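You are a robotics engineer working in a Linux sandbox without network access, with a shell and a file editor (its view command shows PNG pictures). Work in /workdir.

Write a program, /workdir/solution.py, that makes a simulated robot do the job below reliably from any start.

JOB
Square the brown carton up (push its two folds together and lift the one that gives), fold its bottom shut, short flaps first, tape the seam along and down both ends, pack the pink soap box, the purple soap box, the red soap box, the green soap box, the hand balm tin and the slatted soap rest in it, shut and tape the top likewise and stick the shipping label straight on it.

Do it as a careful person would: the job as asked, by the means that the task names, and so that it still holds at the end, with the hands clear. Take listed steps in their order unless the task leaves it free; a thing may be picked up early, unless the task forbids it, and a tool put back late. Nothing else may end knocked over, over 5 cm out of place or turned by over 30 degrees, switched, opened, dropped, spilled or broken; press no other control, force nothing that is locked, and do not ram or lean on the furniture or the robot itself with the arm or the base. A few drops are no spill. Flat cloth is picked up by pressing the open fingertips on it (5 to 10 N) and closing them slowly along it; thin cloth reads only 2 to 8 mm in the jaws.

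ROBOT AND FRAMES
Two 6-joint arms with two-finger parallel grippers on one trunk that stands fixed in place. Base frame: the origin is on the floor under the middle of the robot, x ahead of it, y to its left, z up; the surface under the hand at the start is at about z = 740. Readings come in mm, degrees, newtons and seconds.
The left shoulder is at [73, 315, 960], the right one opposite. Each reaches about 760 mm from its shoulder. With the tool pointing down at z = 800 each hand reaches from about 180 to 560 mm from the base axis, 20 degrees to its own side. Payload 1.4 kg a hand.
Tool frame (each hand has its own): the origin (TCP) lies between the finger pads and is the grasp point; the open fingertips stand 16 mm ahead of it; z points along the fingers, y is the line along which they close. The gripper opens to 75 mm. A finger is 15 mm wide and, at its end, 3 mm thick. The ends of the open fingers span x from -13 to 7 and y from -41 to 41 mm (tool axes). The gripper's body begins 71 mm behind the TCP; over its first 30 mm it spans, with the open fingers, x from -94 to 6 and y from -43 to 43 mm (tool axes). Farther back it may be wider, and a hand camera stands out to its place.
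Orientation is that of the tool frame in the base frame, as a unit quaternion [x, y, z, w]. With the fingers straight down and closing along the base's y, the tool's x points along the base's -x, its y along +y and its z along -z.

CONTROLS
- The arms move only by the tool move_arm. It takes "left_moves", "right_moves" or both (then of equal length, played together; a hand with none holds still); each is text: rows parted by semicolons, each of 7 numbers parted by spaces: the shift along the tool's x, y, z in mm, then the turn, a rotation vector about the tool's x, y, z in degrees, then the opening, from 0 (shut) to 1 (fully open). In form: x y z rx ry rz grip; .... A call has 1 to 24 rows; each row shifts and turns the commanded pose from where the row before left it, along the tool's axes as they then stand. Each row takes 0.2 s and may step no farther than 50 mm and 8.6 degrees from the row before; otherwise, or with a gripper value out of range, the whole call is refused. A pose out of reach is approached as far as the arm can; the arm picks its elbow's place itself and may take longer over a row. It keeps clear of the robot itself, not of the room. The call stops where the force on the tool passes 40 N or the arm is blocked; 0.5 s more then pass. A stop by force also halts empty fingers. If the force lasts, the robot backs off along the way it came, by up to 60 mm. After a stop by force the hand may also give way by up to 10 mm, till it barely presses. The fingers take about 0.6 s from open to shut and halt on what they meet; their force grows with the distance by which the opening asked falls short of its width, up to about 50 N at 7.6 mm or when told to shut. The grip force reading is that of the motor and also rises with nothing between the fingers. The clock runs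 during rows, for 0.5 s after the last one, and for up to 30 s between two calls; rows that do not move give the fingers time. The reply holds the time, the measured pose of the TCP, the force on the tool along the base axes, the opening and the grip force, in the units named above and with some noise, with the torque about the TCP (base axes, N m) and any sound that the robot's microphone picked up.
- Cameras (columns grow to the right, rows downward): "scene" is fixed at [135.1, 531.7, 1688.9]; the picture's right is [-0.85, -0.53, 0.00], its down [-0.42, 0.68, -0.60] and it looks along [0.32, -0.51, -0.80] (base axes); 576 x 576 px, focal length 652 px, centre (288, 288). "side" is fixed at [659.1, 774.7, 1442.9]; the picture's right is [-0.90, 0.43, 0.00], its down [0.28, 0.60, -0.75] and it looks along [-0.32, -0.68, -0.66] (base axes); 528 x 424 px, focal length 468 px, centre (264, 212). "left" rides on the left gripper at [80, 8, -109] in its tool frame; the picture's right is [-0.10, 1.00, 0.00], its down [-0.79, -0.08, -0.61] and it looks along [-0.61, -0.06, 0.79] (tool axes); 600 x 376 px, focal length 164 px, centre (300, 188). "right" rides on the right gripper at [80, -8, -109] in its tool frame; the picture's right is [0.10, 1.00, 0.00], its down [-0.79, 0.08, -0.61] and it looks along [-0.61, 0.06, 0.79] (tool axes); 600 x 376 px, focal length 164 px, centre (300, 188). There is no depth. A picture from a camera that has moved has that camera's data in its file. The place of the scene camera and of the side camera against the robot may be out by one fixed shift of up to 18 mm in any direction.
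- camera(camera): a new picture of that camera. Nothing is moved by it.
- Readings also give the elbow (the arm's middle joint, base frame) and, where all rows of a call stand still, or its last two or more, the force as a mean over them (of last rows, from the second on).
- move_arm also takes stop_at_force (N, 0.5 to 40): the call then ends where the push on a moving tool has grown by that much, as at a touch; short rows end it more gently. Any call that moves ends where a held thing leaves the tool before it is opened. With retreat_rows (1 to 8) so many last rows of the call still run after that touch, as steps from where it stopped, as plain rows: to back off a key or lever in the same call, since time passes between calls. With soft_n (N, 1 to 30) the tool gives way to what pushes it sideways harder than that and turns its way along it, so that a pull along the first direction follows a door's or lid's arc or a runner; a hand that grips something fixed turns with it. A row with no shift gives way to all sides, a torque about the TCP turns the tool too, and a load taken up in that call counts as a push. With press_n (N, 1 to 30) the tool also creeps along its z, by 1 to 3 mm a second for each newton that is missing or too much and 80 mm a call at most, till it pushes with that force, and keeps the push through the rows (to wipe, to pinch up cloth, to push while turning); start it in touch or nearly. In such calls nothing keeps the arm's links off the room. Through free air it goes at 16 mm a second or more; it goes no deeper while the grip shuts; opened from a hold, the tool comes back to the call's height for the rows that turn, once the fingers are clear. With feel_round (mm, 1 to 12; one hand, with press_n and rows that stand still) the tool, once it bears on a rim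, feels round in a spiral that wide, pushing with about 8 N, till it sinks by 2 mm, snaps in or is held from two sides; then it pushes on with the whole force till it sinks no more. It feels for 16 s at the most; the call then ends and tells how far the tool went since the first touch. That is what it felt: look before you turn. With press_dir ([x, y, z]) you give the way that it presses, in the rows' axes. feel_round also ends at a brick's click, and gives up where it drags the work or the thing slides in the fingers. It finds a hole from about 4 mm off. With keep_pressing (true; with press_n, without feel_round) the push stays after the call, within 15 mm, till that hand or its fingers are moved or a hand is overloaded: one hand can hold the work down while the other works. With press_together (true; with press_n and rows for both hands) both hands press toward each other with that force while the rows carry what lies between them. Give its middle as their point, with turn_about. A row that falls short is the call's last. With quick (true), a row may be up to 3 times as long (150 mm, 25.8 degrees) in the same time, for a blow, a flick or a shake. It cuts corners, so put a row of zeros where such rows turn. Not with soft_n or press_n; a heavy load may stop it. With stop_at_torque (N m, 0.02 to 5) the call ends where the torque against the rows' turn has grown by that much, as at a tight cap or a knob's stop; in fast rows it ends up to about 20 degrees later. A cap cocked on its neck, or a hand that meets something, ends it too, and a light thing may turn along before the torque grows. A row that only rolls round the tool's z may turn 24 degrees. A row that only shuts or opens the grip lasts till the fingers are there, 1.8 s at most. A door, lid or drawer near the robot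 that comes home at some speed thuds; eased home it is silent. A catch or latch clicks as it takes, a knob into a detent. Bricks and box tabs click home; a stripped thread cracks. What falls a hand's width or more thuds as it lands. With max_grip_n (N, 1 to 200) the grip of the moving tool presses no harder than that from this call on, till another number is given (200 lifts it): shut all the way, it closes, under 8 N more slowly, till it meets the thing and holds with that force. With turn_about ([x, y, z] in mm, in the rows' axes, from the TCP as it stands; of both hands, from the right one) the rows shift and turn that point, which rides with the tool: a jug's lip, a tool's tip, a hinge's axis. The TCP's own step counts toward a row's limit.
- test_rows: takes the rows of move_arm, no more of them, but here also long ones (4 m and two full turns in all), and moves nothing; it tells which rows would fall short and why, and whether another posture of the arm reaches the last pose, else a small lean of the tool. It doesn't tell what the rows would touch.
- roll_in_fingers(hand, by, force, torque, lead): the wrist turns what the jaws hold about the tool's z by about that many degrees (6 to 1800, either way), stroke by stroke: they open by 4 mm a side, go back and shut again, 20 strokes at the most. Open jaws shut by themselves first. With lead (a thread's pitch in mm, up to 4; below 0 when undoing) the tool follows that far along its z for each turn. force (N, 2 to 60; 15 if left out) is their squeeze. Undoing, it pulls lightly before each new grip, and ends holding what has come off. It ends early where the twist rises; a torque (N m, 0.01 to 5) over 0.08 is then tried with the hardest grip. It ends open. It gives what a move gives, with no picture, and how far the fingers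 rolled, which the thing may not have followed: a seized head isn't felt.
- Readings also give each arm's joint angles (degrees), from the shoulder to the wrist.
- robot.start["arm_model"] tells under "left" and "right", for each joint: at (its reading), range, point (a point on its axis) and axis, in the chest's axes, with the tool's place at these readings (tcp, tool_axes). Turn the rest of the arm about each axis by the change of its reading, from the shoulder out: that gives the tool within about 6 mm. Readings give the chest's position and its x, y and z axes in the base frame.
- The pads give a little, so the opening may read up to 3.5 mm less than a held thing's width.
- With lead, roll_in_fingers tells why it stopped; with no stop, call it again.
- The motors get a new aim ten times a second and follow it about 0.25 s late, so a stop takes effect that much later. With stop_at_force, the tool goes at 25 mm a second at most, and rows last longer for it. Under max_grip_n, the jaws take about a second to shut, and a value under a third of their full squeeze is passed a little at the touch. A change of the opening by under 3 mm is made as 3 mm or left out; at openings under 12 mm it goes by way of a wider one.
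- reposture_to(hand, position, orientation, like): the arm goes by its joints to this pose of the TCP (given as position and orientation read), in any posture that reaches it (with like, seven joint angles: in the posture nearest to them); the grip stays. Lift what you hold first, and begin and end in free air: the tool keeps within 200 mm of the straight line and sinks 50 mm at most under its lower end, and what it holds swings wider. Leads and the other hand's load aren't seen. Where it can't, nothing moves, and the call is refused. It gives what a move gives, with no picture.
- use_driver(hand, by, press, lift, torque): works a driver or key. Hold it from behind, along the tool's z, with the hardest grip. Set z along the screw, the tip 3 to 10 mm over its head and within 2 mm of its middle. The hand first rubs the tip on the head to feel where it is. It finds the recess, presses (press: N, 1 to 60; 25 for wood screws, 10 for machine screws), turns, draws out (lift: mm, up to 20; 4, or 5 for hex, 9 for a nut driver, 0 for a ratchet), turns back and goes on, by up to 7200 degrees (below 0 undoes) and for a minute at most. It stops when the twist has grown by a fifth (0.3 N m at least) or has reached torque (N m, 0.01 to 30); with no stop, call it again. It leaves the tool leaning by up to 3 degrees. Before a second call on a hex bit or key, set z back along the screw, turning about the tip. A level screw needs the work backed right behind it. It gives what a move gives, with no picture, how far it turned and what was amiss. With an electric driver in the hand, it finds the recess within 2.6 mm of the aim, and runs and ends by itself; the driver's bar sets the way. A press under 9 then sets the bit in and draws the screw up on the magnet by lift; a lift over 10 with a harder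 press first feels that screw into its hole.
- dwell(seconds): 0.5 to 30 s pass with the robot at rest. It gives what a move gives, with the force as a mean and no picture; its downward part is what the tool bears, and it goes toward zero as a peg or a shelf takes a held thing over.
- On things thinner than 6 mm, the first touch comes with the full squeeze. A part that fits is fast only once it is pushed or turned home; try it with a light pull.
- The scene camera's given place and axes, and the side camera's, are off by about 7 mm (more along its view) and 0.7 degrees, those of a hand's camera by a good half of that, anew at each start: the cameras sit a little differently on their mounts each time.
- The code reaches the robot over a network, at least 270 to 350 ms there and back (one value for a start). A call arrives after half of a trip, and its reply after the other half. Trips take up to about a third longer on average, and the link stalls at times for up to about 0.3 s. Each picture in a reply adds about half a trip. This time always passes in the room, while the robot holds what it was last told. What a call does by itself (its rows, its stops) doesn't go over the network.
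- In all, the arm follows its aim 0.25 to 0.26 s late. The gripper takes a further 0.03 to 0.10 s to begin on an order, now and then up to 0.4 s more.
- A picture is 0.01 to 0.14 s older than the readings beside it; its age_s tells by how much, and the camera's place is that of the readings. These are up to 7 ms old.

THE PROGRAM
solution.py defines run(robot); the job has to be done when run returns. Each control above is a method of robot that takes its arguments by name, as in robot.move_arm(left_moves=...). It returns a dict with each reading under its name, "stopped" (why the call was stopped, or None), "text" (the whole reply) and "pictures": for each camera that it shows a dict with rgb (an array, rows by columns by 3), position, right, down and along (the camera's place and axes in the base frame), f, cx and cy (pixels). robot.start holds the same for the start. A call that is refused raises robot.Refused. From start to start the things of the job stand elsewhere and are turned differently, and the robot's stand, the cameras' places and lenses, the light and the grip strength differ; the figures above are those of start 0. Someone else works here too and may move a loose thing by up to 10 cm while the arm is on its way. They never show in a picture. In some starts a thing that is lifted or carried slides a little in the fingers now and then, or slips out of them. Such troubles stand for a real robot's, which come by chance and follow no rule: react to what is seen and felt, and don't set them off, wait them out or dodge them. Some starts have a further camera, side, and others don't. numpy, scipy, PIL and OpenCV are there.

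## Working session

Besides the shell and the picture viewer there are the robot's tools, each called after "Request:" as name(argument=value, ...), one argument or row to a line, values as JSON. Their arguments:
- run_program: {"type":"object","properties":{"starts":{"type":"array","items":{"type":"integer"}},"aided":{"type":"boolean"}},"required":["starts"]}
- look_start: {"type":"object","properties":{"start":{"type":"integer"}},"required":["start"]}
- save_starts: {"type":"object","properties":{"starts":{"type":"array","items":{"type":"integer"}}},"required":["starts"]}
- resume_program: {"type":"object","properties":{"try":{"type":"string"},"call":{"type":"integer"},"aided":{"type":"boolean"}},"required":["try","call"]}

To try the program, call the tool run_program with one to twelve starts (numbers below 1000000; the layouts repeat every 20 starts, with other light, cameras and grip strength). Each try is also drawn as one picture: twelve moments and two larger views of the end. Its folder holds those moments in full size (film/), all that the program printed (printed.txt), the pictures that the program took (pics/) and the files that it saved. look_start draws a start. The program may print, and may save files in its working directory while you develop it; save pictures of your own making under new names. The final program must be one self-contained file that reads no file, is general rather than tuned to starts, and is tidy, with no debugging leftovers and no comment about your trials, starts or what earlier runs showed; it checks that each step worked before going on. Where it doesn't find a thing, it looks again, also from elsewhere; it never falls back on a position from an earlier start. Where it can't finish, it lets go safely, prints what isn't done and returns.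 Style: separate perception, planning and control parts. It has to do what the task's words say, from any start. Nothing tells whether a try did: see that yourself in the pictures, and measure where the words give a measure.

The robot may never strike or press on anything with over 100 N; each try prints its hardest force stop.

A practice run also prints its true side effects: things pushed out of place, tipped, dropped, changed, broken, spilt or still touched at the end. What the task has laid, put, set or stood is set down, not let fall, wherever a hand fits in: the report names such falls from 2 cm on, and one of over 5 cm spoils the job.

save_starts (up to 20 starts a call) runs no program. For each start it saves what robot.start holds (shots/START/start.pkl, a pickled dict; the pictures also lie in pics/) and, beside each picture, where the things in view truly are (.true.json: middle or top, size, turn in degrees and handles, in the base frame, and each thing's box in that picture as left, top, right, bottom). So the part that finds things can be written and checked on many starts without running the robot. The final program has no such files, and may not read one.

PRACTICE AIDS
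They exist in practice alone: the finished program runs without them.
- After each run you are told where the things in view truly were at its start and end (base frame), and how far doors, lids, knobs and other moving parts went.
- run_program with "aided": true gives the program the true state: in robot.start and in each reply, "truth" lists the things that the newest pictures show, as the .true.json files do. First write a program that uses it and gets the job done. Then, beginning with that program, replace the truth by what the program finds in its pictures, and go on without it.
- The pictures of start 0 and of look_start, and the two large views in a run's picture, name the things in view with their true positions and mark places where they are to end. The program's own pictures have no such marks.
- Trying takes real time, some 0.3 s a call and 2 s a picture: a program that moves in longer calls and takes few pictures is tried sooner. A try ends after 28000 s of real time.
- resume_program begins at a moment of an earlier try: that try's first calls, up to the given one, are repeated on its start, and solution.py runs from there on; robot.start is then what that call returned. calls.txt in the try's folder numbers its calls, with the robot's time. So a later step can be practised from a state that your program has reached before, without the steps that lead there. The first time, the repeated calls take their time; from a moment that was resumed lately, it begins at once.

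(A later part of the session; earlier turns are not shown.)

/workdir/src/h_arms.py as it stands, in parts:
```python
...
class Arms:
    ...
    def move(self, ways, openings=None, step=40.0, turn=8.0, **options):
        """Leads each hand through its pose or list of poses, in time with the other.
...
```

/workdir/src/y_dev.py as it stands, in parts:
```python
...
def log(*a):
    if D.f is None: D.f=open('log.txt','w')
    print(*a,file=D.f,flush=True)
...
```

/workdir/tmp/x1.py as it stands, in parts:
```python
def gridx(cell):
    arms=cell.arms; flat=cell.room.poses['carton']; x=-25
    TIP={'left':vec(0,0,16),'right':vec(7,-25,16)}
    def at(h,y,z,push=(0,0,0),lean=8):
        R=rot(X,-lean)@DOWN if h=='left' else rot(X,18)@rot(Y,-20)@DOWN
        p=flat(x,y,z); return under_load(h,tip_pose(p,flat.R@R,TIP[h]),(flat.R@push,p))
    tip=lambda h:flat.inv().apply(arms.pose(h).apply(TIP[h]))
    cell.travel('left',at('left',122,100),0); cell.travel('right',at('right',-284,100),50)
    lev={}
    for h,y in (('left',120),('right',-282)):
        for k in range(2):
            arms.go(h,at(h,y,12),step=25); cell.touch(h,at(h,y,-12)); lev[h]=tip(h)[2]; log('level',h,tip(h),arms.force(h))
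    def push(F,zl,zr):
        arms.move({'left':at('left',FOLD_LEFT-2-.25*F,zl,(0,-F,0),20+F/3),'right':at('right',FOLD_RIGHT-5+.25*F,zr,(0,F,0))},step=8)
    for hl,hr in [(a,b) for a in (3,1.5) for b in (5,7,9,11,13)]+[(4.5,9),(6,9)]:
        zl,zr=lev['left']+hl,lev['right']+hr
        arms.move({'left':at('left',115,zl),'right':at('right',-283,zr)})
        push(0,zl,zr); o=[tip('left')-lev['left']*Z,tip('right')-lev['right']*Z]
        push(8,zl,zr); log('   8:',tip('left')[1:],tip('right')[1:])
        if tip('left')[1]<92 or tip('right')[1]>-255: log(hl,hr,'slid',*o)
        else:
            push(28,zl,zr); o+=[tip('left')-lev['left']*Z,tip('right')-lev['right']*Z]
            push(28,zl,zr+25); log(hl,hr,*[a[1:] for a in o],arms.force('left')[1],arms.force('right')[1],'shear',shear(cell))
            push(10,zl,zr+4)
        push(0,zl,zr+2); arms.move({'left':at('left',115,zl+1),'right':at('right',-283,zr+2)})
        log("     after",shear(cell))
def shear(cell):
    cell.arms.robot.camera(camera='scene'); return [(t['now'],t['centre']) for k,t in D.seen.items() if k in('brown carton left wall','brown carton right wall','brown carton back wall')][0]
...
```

Request:
resume_program(
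  try="064_start3",
  call=36,
  aided=true,
)

```text
start 3: the program ran to its end; ended at 215 s after 91 calls; force stops 0; side effects: pk carton back is still touched; picture: runs/068_start3/film.png
truly, at the start (base frame, mm): pink soap box middle [342.0, 325.0, 766.0], turned -79.0 degrees; brown carton inside top [344.0, 58.0, 823.0], turned -88.0 degrees; purple soap box middle [355.0, 236.0, 766.0], turned -81.0 degrees; red soap box middle [454.0, 340.0, 766.0], turned -83.0 degrees; green soap box middle [467.0, 251.0, 766.0], turned -85.0 degrees; hand balm tin middle [553.0, 356.0, 763.0], turned -82.0 degrees; slatted soap rest middle [581.0, 267.0, 760.0], turned 8.0 degrees; shipping label middle [521.0, -464.0, 826.0], turned -95.0 degrees; brown carton back bottom flap middle [302.0, -103.0, 751.0], turned to 0.0 degrees (shut 90.0, open 0.0); brown carton back wall middle [394.0, -100.0, 751.0], turned to 178.0 degrees (shut 90.0, open 0.0); brown carton front bottom flap middle [297.0, 57.0, 742.0], turned to 0.0 degrees (shut 90.0, open 0.0); brown carton left bottom flap middle [300.0, 87.0, 748.0], turned to 0.0 degrees (shut 90.0, open 0.0); brown carton right wall middle [395.0, -130.0, 745.0], turned to 2.0 degrees (shut 90.0, open 0.0); order board middle [460.0, 296.0, 745.0], turned -82.0 degrees; brown carton left wall middle [388.0, 90.0, 748.0], turned to 2.0 degrees (shut 90.0, open 0.0); brown carton back top flap middle [485.0, -97.0, 751.0], turned to 0.0 degrees (shut 90.0, open 0.0)
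truly, at the end (base frame, mm): brown carton middle [394.0, 46.0, 743.0], turned -88.0 degrees; pink soap box middle [342.0, 325.0, 766.0], turned -79.0 degrees; brown carton inside top [350.0, 43.0, 824.0], turned -88.0 degrees; purple soap box middle [355.0, 236.0, 766.0], turned -81.0 degrees; red soap box middle [454.0, 340.0, 766.0], turned -83.0 degrees; green soap box middle [467.0, 251.0, 766.0], turned -85.0 degrees; hand balm tin middle [553.0, 356.0, 763.0], turned -82.0 degrees; slatted soap rest middle [581.0, 267.0, 760.0], turned 8.0 degrees; shipping label middle [521.0, -464.0, 826.0], turned -95.0 degrees; brown carton right bottom flap middle [314.0, -148.0, 744.0], turned to 0.0 degrees (shut 90.0, open 0.0); brown carton back wall middle [401.0, -114.0, 751.0], turned to 178.0 degrees (shut 90.0, open 0.0); brown carton left wall middle [393.0, 76.0, 749.0], turned to 2.0 degrees (shut 90.0, open 0.0); brown carton back bottom flap middle [309.0, -118.0, 751.0], turned to 0.0 degrees (shut 90.0, open 0.0); brown carton left bottom flap middle [306.0, 72.0, 749.0], turned to 0.0 degrees (shut 90.0, open 0.0); brown carton right top flap middle [489.0, -141.0, 744.0], turned to 0.0 degrees (shut 90.0, open 0.0); brown carton front bottom flap middle [303.0, 42.0, 743.0], turned to 0.0 degrees (shut 90.0, open 0.0)
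truly, parts that move: brown carton back bottom flap turns from 90 (shut) to 0 (open) degrees: 0 at the start, 0 to 0 on the way, 0 at the end; brown carton back wall turns from 90 (shut) to 0 (open) degrees: 178 at the start, 168.7 to 178 on the way, 178 at the end; brown carton front bottom flap turns from 90 (shut) to 0 (open) degrees: 0 at the start, 0 to 0 on the way, 0 at the end; brown carton left bottom flap turns from 90 (shut) to 0 (open) degrees: 0 at the start, 0 to 0 on the way, 0 at the end; brown carton right wall turns from 90 (shut) to 0 (open) degrees: 2 at the start, 2 to 11.3 on the way, 11.3 at the end; brown carton left wall turns from 90 (shut) to 0 (open) degrees: 2 at the start, 2 to 11.3 on the way, 2 at the end; brown carton back top flap turns from 90 (shut) to 0 (open) degrees: 0 at the start, 0 to 0 on the way, 0 at the end; brown carton right bottom flap turns from 90 (shut) to 0 (open) degrees: -0 at the start, -0 to -0 on the way, 0 at the end
```

```bash
cd /workdir && ./lg 68
```

```text
#### 068_start3
== 1 gridx [36] t=94.9 real 0
level left [-25.7 118.6 -2.6] [-0.3 0 1 ]
level left [-26.7 118.7 -2.6] [1.7 0.4 -0.1]
level right [-26.5 -284.5 -1.6] [-1.4 -0.4 3.6]
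level right [-25.5 -280.7 -1.1] [1.1 0.2 1 ]
 8: [104.7 2.2] [-268.2 5.1]
3 5 [108.8 3.4] [-275.5 4.6] [100.1 4.7] [-260.5 7.8] 22.9 -21.7 shear (11.3, [389.0, 90.0, 761.0])
 after (2.0, [388.0, 85.0, 748.0])
 8: [103.6 2.8] [-269.3 7.2]
3 7 [108.4 2.8] [-275.8 8 ] [100.5 4.6] [-260.3 9.9] 22.9 -22.2 shear (11.3, [389.0, 90.0, 761.0])
 after (2.0, [389.0, 86.0, 748.0])
 8: [88 10.2] [-251.9 14.6]
3 9 slid [-24.8 109.3 3.4] [-25 -275.6 10 ]
 after (178.0, [398.0, -119.0, 751.0])
 8: [88.1 8.9] [-250.7 16.4]
3 11 slid [-25.4 109.1 3.4] [-23.8 -275.8 12.3]
 after (178.0, [398.0, -118.0, 751.0])
 8: [87.3 9.5] [-251.4 17.7]
3 13 slid [-25.4 108 3.3] [-24 -274.5 13.5]
 after (178.0, [398.0, -118.0, 751.0])
 8: [88.9 7.4] [-251.4 10.7]
1.5 5 slid [-25.7 108.2 1.6] [-24.1 -279.8 6.5]
 after (178.0, [401.0, -121.0, 750.0])
 8: [87.9 9.3] [-252 11.7]
1.5 7 slid [-24.5 108.2 2.8] [-24 -275.6 7.8]
 after (178.0, [401.0, -119.0, 750.0])
 8: [87.8 8.5] [-251.6 14.5]
1.5 9 slid [-25.9 109.1 2.4] [-24 -275.2 9.5]
 after (178.0, [401.0, -117.0, 751.0])
 8: [87.9 8.3] [-250.6 16.4]
1.5 11 slid [-25.4 108.8 3.1] [-24.6 -274.6 12 ]
 after (178.0, [400.0, -117.0, 751.0])
 8: [88.1 7.6] [-251.2 18.5]
1.5 13 slid [-25.1 109.2 2 ] [-24.6 -275.4 13.5]
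 after (178.0, [400.0, -117.0, 751.0])
 8: [87.3 11.2] [-249.7 14.2]
4.5 9 slid [-25.4 108.4 4.1] [-24.4 -275.2 9.4]
 after (178.0, [401.0, -115.0, 751.0])
 8: [87.9 13 ] [-250.5 14.2]
6 9 slid [-26.4 108.8 7.3] [-23.8 -275.3 10.1]
 after (178.0, [401.0, -114.0, 751.0])
== END [127] t=215.1 real 156
```

```bash
cd /workdir && python3 - <<'E'
s=open('tmp/x1.py').read()
s=s.replace("[(a,b) for a in (3,1.5) for b in (5,7,9,11,13)]+[(4.5,9),(6,9)]","[(3,1),(3,2.5),(3,4),(1.5,5.5),(0,5.5),(4.5,5.5),(3,8),(6,5.5),(7.5,5.5)]")
s=s.replace("        arms.move({'left':at('left',115,zl),'right':at('right',-283,zr)})\n","        arms.move({'left':[at('left',y,z) for y,z in ((115,25),(126,25),(126,zl))],'right':[at('right',y,z) for y,z in ((-283,25),(-296,25),(-296,zr))]})\n")
s=s.replace("        push(0,zl,zr); o=","        push(0,zl,zr); o=").replace("        log(\"     after\",shear(cell))\n","")
open('tmp/x1.py','w').write(s)
E
./rs 64_3 1 "$(cat tmp/x1.py)"
```

```text
064_start3 36
```

Request:
resume_program(
  try="064_start3",
  call=36,
)

```text
start 3: the program ran to its end; ended at 123 s after 16 calls; force stops 0; side effects: pk carton is still touched; pk carton right is still touched; pk carton left is still touched; picture: runs/069_start3/film.png
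truly, at the start (base frame, mm): pink soap box middle [342.0, 325.0, 766.0], turned -79.0 degrees; brown carton inside top [344.0, 58.0, 823.0], turned -88.0 degrees; purple soap box middle [355.0, 236.0, 766.0], turned -81.0 degrees; red soap box middle [454.0, 340.0, 766.0], turned -83.0 degrees; green soap box middle [467.0, 251.0, 766.0], turned -85.0 degrees; hand balm tin middle [553.0, 356.0, 763.0], turned -82.0 degrees; slatted soap rest middle [581.0, 267.0, 760.0], turned 8.0 degrees; shipping label middle [521.0, -464.0, 826.0], turned -95.0 degrees; brown carton back bottom flap middle [302.0, -103.0, 751.0], turned to 0.0 degrees (shut 90.0, open 0.0); brown carton back wall middle [394.0, -100.0, 751.0], turned to 178.0 degrees (shut 90.0, open 0.0); brown carton front bottom flap middle [297.0, 57.0, 742.0], turned to 0.0 degrees (shut 90.0, open 0.0); brown carton left bottom flap middle [300.0, 87.0, 748.0], turned to 0.0 degrees (shut 90.0, open 0.0); brown carton right wall middle [395.0, -130.0, 745.0], turned to 2.0 degrees (shut 90.0, open 0.0); order board middle [460.0, 296.0, 745.0], turned -82.0 degrees; brown carton left wall middle [388.0, 90.0, 748.0], turned to 2.0 degrees (shut 90.0, open 0.0); brown carton back top flap middle [485.0, -97.0, 751.0], turned to 0.0 degrees (shut 90.0, open 0.0)
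truly, at the end (base frame, mm): brown carton middle [389.0, 59.0, 749.0], turned -87.0 degrees; pink soap box middle [342.0, 325.0, 766.0], turned -79.0 degrees; brown carton inside top [345.0, 61.0, 830.0], turned -87.0 degrees; purple soap box middle [355.0, 236.0, 766.0], turned -81.0 degrees; red soap box middle [454.0, 340.0, 766.0], turned -83.0 degrees; green soap box middle [467.0, 251.0, 766.0], turned -85.0 degrees; hand balm tin middle [553.0, 356.0, 763.0], turned -82.0 degrees; slatted soap rest middle [581.0, 267.0, 760.0], turned 8.0 degrees; shipping label middle [521.0, -464.0, 826.0], turned -95.0 degrees; brown carton right wall middle [400.0, -131.0, 763.0], turned to 2.0 degrees (shut 90.0, open 0.0); brown carton right bottom flap middle [313.0, -136.0, 763.0], turned to -0.0 degrees (shut 90.0, open 0.0); brown carton left wall middle [388.0, 89.0, 753.0], turned to 2.0 degrees (shut 90.0, open 0.0); brown carton back wall middle [399.0, -100.0, 768.0], turned to 178.0 degrees (shut 90.0, open 0.0); brown carton left bottom flap middle [300.0, 84.0, 753.0], turned to 0.0 degrees (shut 90.0, open 0.0); brown carton back bottom flap middle [307.0, -105.0, 768.0], turned to 0.0 degrees (shut 90.0, open 0.0); brown carton right top flap middle [488.0, -125.0, 763.0], turned to -0.0 degrees (shut 90.0, open 0.0)
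truly, parts that move: brown carton back bottom flap turns from 90 (shut) to 0 (open) degrees: 0 at the start, 0 to 0 on the way, 0 at the end; brown carton back wall turns from 90 (shut) to 0 (open) degrees: 178 at the start, 178 to 178 on the way, 178 at the end; brown carton front bottom flap turns from 90 (shut) to 0 (open) degrees: 0 at the start, 0 to 0 on the way, 0 at the end; brown carton left bottom flap turns from 90 (shut) to 0 (open) degrees: 0 at the start, 0 to 0 on the way, 0 at the end; brown carton right wall turns from 90 (shut) to 0 (open) degrees: 2 at the start, 2 to 2 on the way, 2 at the end; brown carton left wall turns from 90 (shut) to 0 (open) degrees: 2 at the start, 2 to 2 on the way, 2 at the end; brown carton back top flap turns from 90 (shut) to 0 (open) degrees: 0 at the start, 0 to 0 on the way, 0 at the end; brown carton right bottom flap turns from 90 (shut) to 0 (open) degrees: -0 at the start, -0 to -0 on the way, -0 at the end
```

```bash
cd /workdir && ./lg 69
```

```text
#### 069_start3
== 1 gridx [36] t=94.9 real 0
level left [-25.7 118.6 -2.6] [-0.3 0 1 ]
level left [-26 119.3 -2.3] [0.9 0.3 -0.3]
level right [-26.1 -284.3 -1.5] [-1.3 -0.3 3.1]
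level right [-26.2 -280.7 -1.1] [1.2 -1 -0.7]
 8: [104.2 3 ] [-268.1 2 ]
!! [52] IndexError('list index out of range') ['gridx:1646', 'shear:1650']
```

```bash
cd /workdir && sed -i 's/\[(3,1),(3,2.5)/[(3,2.5)/' tmp/x1.py && ./rs 64_3 1 "$(cat tmp/x1.py)"
```

```text
064_start3 36
```

Request:
resume_program(
  try="064_start3",
  call=36,
  aided=true,
)

```text
start 3: the program ran to its end; ended at 203 s after 67 calls; force stops 0; side effects: none; picture: runs/070_start3/film.png
truly, at the start (base frame, mm): pink soap box middle [342.0, 325.0, 766.0], turned -79.0 degrees; brown carton inside top [344.0, 58.0, 823.0], turned -88.0 degrees; purple soap box middle [355.0, 236.0, 766.0], turned -81.0 degrees; red soap box middle [454.0, 340.0, 766.0], turned -83.0 degrees; green soap box middle [467.0, 251.0, 766.0], turned -85.0 degrees; hand balm tin middle [553.0, 356.0, 763.0], turned -82.0 degrees; slatted soap rest middle [581.0, 267.0, 760.0], turned 8.0 degrees; shipping label middle [521.0, -464.0, 826.0], turned -95.0 degrees; brown carton back bottom flap middle [302.0, -103.0, 751.0], turned to 0.0 degrees (shut 90.0, open 0.0); brown carton back wall middle [394.0, -100.0, 751.0], turned to 178.0 degrees (shut 90.0, open 0.0); brown carton front bottom flap middle [297.0, 57.0, 742.0], turned to 0.0 degrees (shut 90.0, open 0.0); brown carton left bottom flap middle [300.0, 87.0, 748.0], turned to 0.0 degrees (shut 90.0, open 0.0); brown carton right wall middle [395.0, -130.0, 745.0], turned to 2.0 degrees (shut 90.0, open 0.0); order board middle [460.0, 296.0, 745.0], turned -82.0 degrees; brown carton left wall middle [388.0, 90.0, 748.0], turned to 2.0 degrees (shut 90.0, open 0.0); brown carton back top flap middle [485.0, -97.0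, 751.0], turned to 0.0 degrees (shut 90.0, open 0.0)
truly, at the end (base frame, mm): brown carton middle [390.0, 77.0, 742.0], turned -90.0 degrees; pink soap box middle [342.0, 325.0, 766.0], turned -79.0 degrees; brown carton inside top [346.0, 77.0, 823.0], turned -90.0 degrees; purple soap box middle [355.0, 236.0, 766.0], turned -81.0 degrees; red soap box middle [454.0, 340.0, 766.0], turned -83.0 degrees; green soap box middle [467.0, 251.0, 766.0], turned -85.0 degrees; hand balm tin middle [553.0, 356.0, 763.0], turned -82.0 degrees; slatted soap rest middle [581.0, 267.0, 760.0], turned 8.0 degrees; shipping label middle [521.0, -464.0, 826.0], turned -95.0 degrees; brown carton left wall middle [390.0, 107.0, 748.0], turned to 2.0 degrees (shut 90.0, open 0.0); brown carton left bottom flap middle [303.0, 107.0, 748.0], turned to 0.0 degrees (shut 90.0, open 0.0); brown carton right wall middle [389.0, -114.0, 745.0], turned to 2.0 degrees (shut 90.0, open 0.0); brown carton front bottom flap middle [299.0, 77.0, 742.0], turned to 0.2 degrees (shut 90.0, open 0.0); brown carton right bottom flap middle [302.0, -113.0, 745.0], turned to -0.1 degrees (shut 90.0, open 0.0); brown carton back wall middle [389.0, -83.0, 751.0], turned to 178.0 degrees (shut 90.0, open 0.0); brown carton right top flap middle [477.0, -114.0, 745.0], turned to 0.0 degrees (shut 90.0, open 0.0)
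truly, parts that move: brown carton back bottom flap turns from 90 (shut) to 0 (open) degrees: 0 at the start, 0 to 0.1 on the way, 0.1 at the end; brown carton back wall turns from 90 (shut) to 0 (open) degrees: 178 at the start, 168.4 to 178 on the way, 178 at the end; brown carton front bottom flap turns from 90 (shut) to 0 (open) degrees: 0 at the start, 0 to 0.2 on the way, 0.2 at the end; brown carton left bottom flap turns from 90 (shut) to 0 (open) degrees: 0 at the start, 0 to 0 on the way, 0 at the end; brown carton right wall turns from 90 (shut) to 0 (open) degrees: 2 at the start, 2 to 2 on the way, 2 at the end; brown carton left wall turns from 90 (shut) to 0 (open) degrees: 2 at the start, 2 to 11.6 on the way, 2 at the end; brown carton back top flap turns from 90 (shut) to 0 (open) degrees: 0 at the start, 0 to 0 on the way, 0 at the end; brown carton right bottom flap turns from 90 (shut) to 0 (open) degrees: -0 at the start, -0.1 to -0 on the way, -0.1 at the end
```

```bash
cd /workdir && ./lg 70 | grep -v " 8:"
```

```text
#### 070_start3
== 1 gridx [36] t=94.9 real 0
level left [-25.7 118.6 -2.6] [-0.3 0 1 ]
level left [-26 119.3 -2.3] [0.9 0.3 -0.3]
level right [-26.1 -284.3 -1.5] [-1.3 -0.3 3.1]
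level right [-26.2 -280.7 -1.1] [1.2 -1 -0.7]
3 2.5 [108.5 3.5] [-275.3 4.1] [100.3 4.4] [-259.9 6 ] 25.5 -23.2 shear (2.0, [386.0, 89.0, 753.0])
3 4 [108.2 3.4] [-275.5 4.1] [100.4 4.5] [-260.4 6 ] 26.0 -25.1 shear (2.0, [388.0, 89.0, 754.0])
1.5 5.5 [108.5 1.7] [-275.8 7.5] [100.9 4.3] [-260.2 9.5] 24.7 -23.8 shear (11.1, [389.0, 90.0, 761.0])
0 5.5 [107.7 1.2] [-274.5 6.4] [99.8 3.8] [-261.1 9.1] 25.2 -24.1 shear (11.6, [390.0, 89.0, 762.0])
4.5 5.5 slid [-26.6 109.2 3.9] [-24.2 -274.8 6.2]
3 8 slid [-29.1 109.9 6.6] [-24.3 -274.7 8.7]
6 5.5 slid [-26.6 109.4 7.7] [-24 -274.6 6.6]
7.5 5.5 slid [-25.5 108.3 8.8] [-24.3 -273.9 7 ]
== END [103] t=203.0 real 140
```

```bash
cd /workdir && grep -n "^def " lib1.py | tail -32; python3 - <<'E'
import re
s=open('/workdir/lib1.py').read()
for name in ('quarter','pack_one','turn_plans','pinch'):
    m=[x for x in re.finditer(r'^def '+name+r'\(.*?(?=^\S)',s+'\nx',re.S|re.M)]
    print(m[-1][0] if m else name+' none')
E
for r in 048 049 050; do echo "--$r"; sed -n '/^def run/,$p' runs/${r}_start3/solution.py | tail -12; done
```

```text
55:def fold_long(b,W,hz):
64:def clear(b): b.move({h:tip_pose(vec(330,SIDE[h]*220,1040),rot(Y,-15)@DOWN) for h in HANDS})
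65:def flap_angle(V,h,half,hz,pose):
69:def flap_pose(V,h,half,hz,a,lean,F,r=56,ahead=0,gap=0):
76:def fold_pair(b,V,half,hz,top,lean,ahead,Fmax=13):
89:def fold_long(b,W,hz):
92:def fold_pair(b,V,half,hz,angles,lean,ahead,r=62,most=42):
107:def fold_long(b,W,hz):
110:def gun_at(W,y,z,lam,x=0):
113:def hold_both(W,z,F=0,y=55,lean=30,roll=0):
116:def hold_side(W,z,F=0,y=0):
119:def roller(b,W): return W.inv().apply((b.pose('right')@FLIP.inv()).apply(ROLLER))
120:def hold_side(W,z,F=0,y=0):
123:def restore(b,run,n=None):
131:def gun_true(b,W):
140:def fold_pair(b,V,half,hz,angles,lean,ahead,r=62,most=45,opening=50):
157:def fold_long(b,W,hz):
161:def unskew(b,*hands):
164:def yaw_turn(b,W0,W1,top=261,y=35,tilt=-35):
170:def quarter(b,W,z0,z1,far,goal,F=11,tag='q'):
191:def turn_plans(W0,W1,top,hands=HANDS,up=12):
202:def yaw_turn(b,W0,W1,top,**k):
207:def pack_one(b,W,name,depth,k,floor):
229:def clearance(hand,q,opening,boxes,other,held=()):
233:def route(hand,a,b,opening,boxes,other,held=(),want=22):
249:def travel(b,hand,goal,boxes,opening=None,held=(),then=(),**k):
253:def carton_box(W,top): return (W@Pose((0,0,top/2)),(168,228,top))
254:def pack_one(b,W,name,depth,k,floor):
274:def twist_pose(W,hz,side,end,a,tilt,r=45,y=70):
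277:def flap_touch(V,s,half,hz,a,R,r=62,gap=0,x=0):
282:def press_pair(b,T,angles,axis,measure,most=35,first=0):
294:def pinch(L,tilt,fin=1,d=18,skew=0):
def quarter(b,W,z0,z1,far,goal,F=11,tag='q'):
    """W on the table under the grip point; x = squeeze axis. z0,z1 grip heights; turn top toward -y"""
    half=83.4
    def H(h,t,up,out=0,F=0):
        s=SIDE[h]; th=90*t; V=upright(W.p+(goal.p-W.p)*t,W.yaw+(goal.yaw-W.yaw)*t)
        z=z0*cos(th)+z1*sin(th)+up
        if h=='right': R=V.R@rot(X,th-50)@rot(Y,45)@np.c_[-Z,Y,X]; lead=vec(7,0,16)
        else: R=V.R@rot(Z,180)@rot(X,35)@rot(Y,45)@np.c_[-Z,Y,X]@rot(Z,-70); lead=min((vec(x,y,16) for x in (7,-13) for y in (3,-3)),key=lambda c:(R@c)@V.R[:,0])
        pt=V(s*(half+out),0,z)
        return under_load(h,Pose(pt-R@lead,R),(-s*F*V.R[:,0],pt))
    def both(L,**k): return b.move({h:[f(h) for f in L] for h in HANDS},**k)
    def st(n,t,up):
        log(n,'F',*[W.R.T@b.force(h) for h in HANDS],'err',*[W.R.T@(b.tip(h)-H(h,t,up)(0,0,16)) for h in HANDS]); C=b.carton(tag+n); C and log('      axes',C.R[:,0]*10,C.R[:,1]*10)
    both([lambda h:H(h,0,110,50),lambda h:H(h,0,0,25)],openings={'left':0,'right':65}); b.resync(*HANDS)
    both([lambda h:H(h,0,0),lambda h:H(h,0,0,0,F)],step=10); st('0',0,0)
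    both([lambda h:H(h,0,25,0,F)],step=7); st('1',0,25)
    up=lambda t:np.interp(t,(0,.2,.8,1),(25,40,40,25))
    both([(lambda h,t=t:H(h,t,up(t),0,F)) for t in np.linspace(0,.5,7)[1:]],step=20); st('2',.5,40)
    both([(lambda h,t=t:H(h,t,up(t),0,F)) for t in np.linspace(.5,1,7)[1:]],step=20); st('3',1,25)
    both([lambda h:H(h,1,0,0,F)],step=7); st('4',1,0)
    both([lambda h:H(h,1,0,3),lambda h:H(h,1,0,25)],step=10); both([lambda h:H(h,1,60,50)]); st('5',1,60)

def pack_one(b,W,name,depth,k,floor):
    t=b.all[name]; c=vec(*t['centre']); H=t['size'][2]; wid=min(t['size'][:2]); ax=t['yaw']+(0 if 'rest' in name else 90)
    opts=[]; boxes=[carton_box(W,185),(upright((460,296,760),8),(330,170,44))]
    for lean in (22,26,30):
        for a in ((ax,ax+180) if 'tin' not in name else range(-90,91,15)):
            R=rot(Z,a)@rot(Y,-lean)@DOWN; off=0 if 'tin' in name else 10
            P=tip_pose(c+rot(Z,a)@vec(off,0,H/2-depth+2),R)
            opts.append((min(20,*[joint_margin('left',P.shifted(Z*d)) for d in (0,60)])+lean/2-abs(wrap(a))/100,lean,P))
    m,lean,P=max(opts,key=lambda o:o[0]); log(name,m,lean,box_gap(arm_balls('left',P,75),*boxes[0]))
    y=np.interp(lean,(22,30),(43,55))
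    Q=lambda z:tip_pose(W(-3,k*y,floor+H-depth+2+z),W.R@rot(Y,-np.interp(z+floor,(0,40,70,195),(7,3,3,20)))@rot(Z,k*90)@rot(Y,-lean)@DOWN)
    travel(b,'left',P.shifted(Z*60),boxes,75); b.go('left',P,step=25)
    w=b.grip('left',0,max_grip_n=10); log('  grip',w,b.reading['left_gripper_force'])
    hi=212-floor
    b.go('left',P.shifted(Z*60)); travel(b,'left',Q(hi),boxes,held=np.array([(x,y,10-x*.55,17) for x in (-18,10,32) for y in (-12,12)])); b.picture('left',name[:3]+'0')
    b.go('left',[Q(z) for z in np.linspace(hi,12,6)[1:]],step=25); b.picture('left',name[:3]+'1'); log('  F',b.force('left'),b.width('left'))
    b.go('left',Q(2),step=6); log('  F',b.force('left'),b.width('left'))
    b.grip('left',wid+12); b.go('left',[Q(z) for z in np.linspace(0,hi,6)[1:]],step=30)
    b.picture('left',name[:3]+'2'); C=b.carton(name[:3]+'s'); t=b.all[name]; log('  at',W.inv().apply(t['centre']),t['yaw'],t['tilt'])
    return floor+H

def turn_plans(W0,W1,top,hands=HANDS,up=12):
    out=[]
    for h in hands:
      for k in (1,-1):
        for turn in (wrap(W1.yaw-W0.yaw),wrap(W1.yaw-W0.yaw+180)):
          for fin in (1,-1):
            for tilt in (0,20,35):
                L=tip_pose(vec(k*81.7,-fin*tilt,top-33),rot(Z,fin*90)@rot(Y,-tilt)@DOWN)
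                way=[upright(W0.p+(W1.p-W0.p)*t+Z*u,W0.yaw+turn*t)@L for t,u in ((0,50),(0,0),(0,up),(.33,up),(.66,up),(1,up),(1,0),(1,50))]
                out.append((round(min(25,min(joint_margin(h,P) for P in way))-abs(turn)/20-tilt/20,1),h,k,round(turn),fin,tilt,way))
    return sorted(out,key=lambda r:-r[0])

def pinch(L,tilt,fin=1,d=18,skew=0):
    R=rot(Y,tilt)@rot(Z,skew)@rot(X,fin*90)@TOOL_AT_ZERO
    return L@Pose(vec(-57+d,0,0)-R@vec(-3,0,16),R)


--048
def run(robot):
    b=DevArms(robot); b.verbose=False
    W=upright((417.4,-35,740),70.1); W1=upright((400,0,740),75)
    quarter(b,W,125,113.4,0,W1,F=8)
--049
def run(robot):
    b=DevArms(robot); b.verbose=False; restore(b,48)
    W=upright((380.9,16.6,740),77)@Pose((0,16,0)); W1=upright((400,0,740),75)
    quarter(b,W,113.4,70,0,W1,F=8); clear(b)
    C=b.carton('a'); W=stand(C) if C else W1
    W=upright(W.p,W.yaw%180)
    yaw_turn(b,W,upright((375,10,740),-3),top=184.5); clear(b); b.carton('b'); 
    b.go('left',tip_pose(vec(400,280,960),rot(Y,-20)@DOWN),75); b.picture('left','l1'); b.picture('scene','s1')
    for k,t in b.all.items():
        if 'carton' not in k: log(k,t)
--050
def run(robot):
    b=DevArms(robot); b.verbose=False
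    W=upright((394.6,8.6,740),79); A=upright((375,10,740),-32)
    yaw_turn(b,W,A,184.5); clear(b); C=b.carton('a'); W=stand(C) if C else A
    if not b.all:
        import json,glob
        for f in glob.glob('/workdir/shots/3/pics/*.true.json'): b.all.update({t['name']:t for t in json.load(open(f))['things']})
    floor={1:7.5,-1:7.5}
    for i,(name,depth) in enumerate(GOODS):
        k=(-1,1)[i%2]; floor[k]=pack_one(b,W,name,depth,k,floor[k])
    clear(b); b.carton('z')
```

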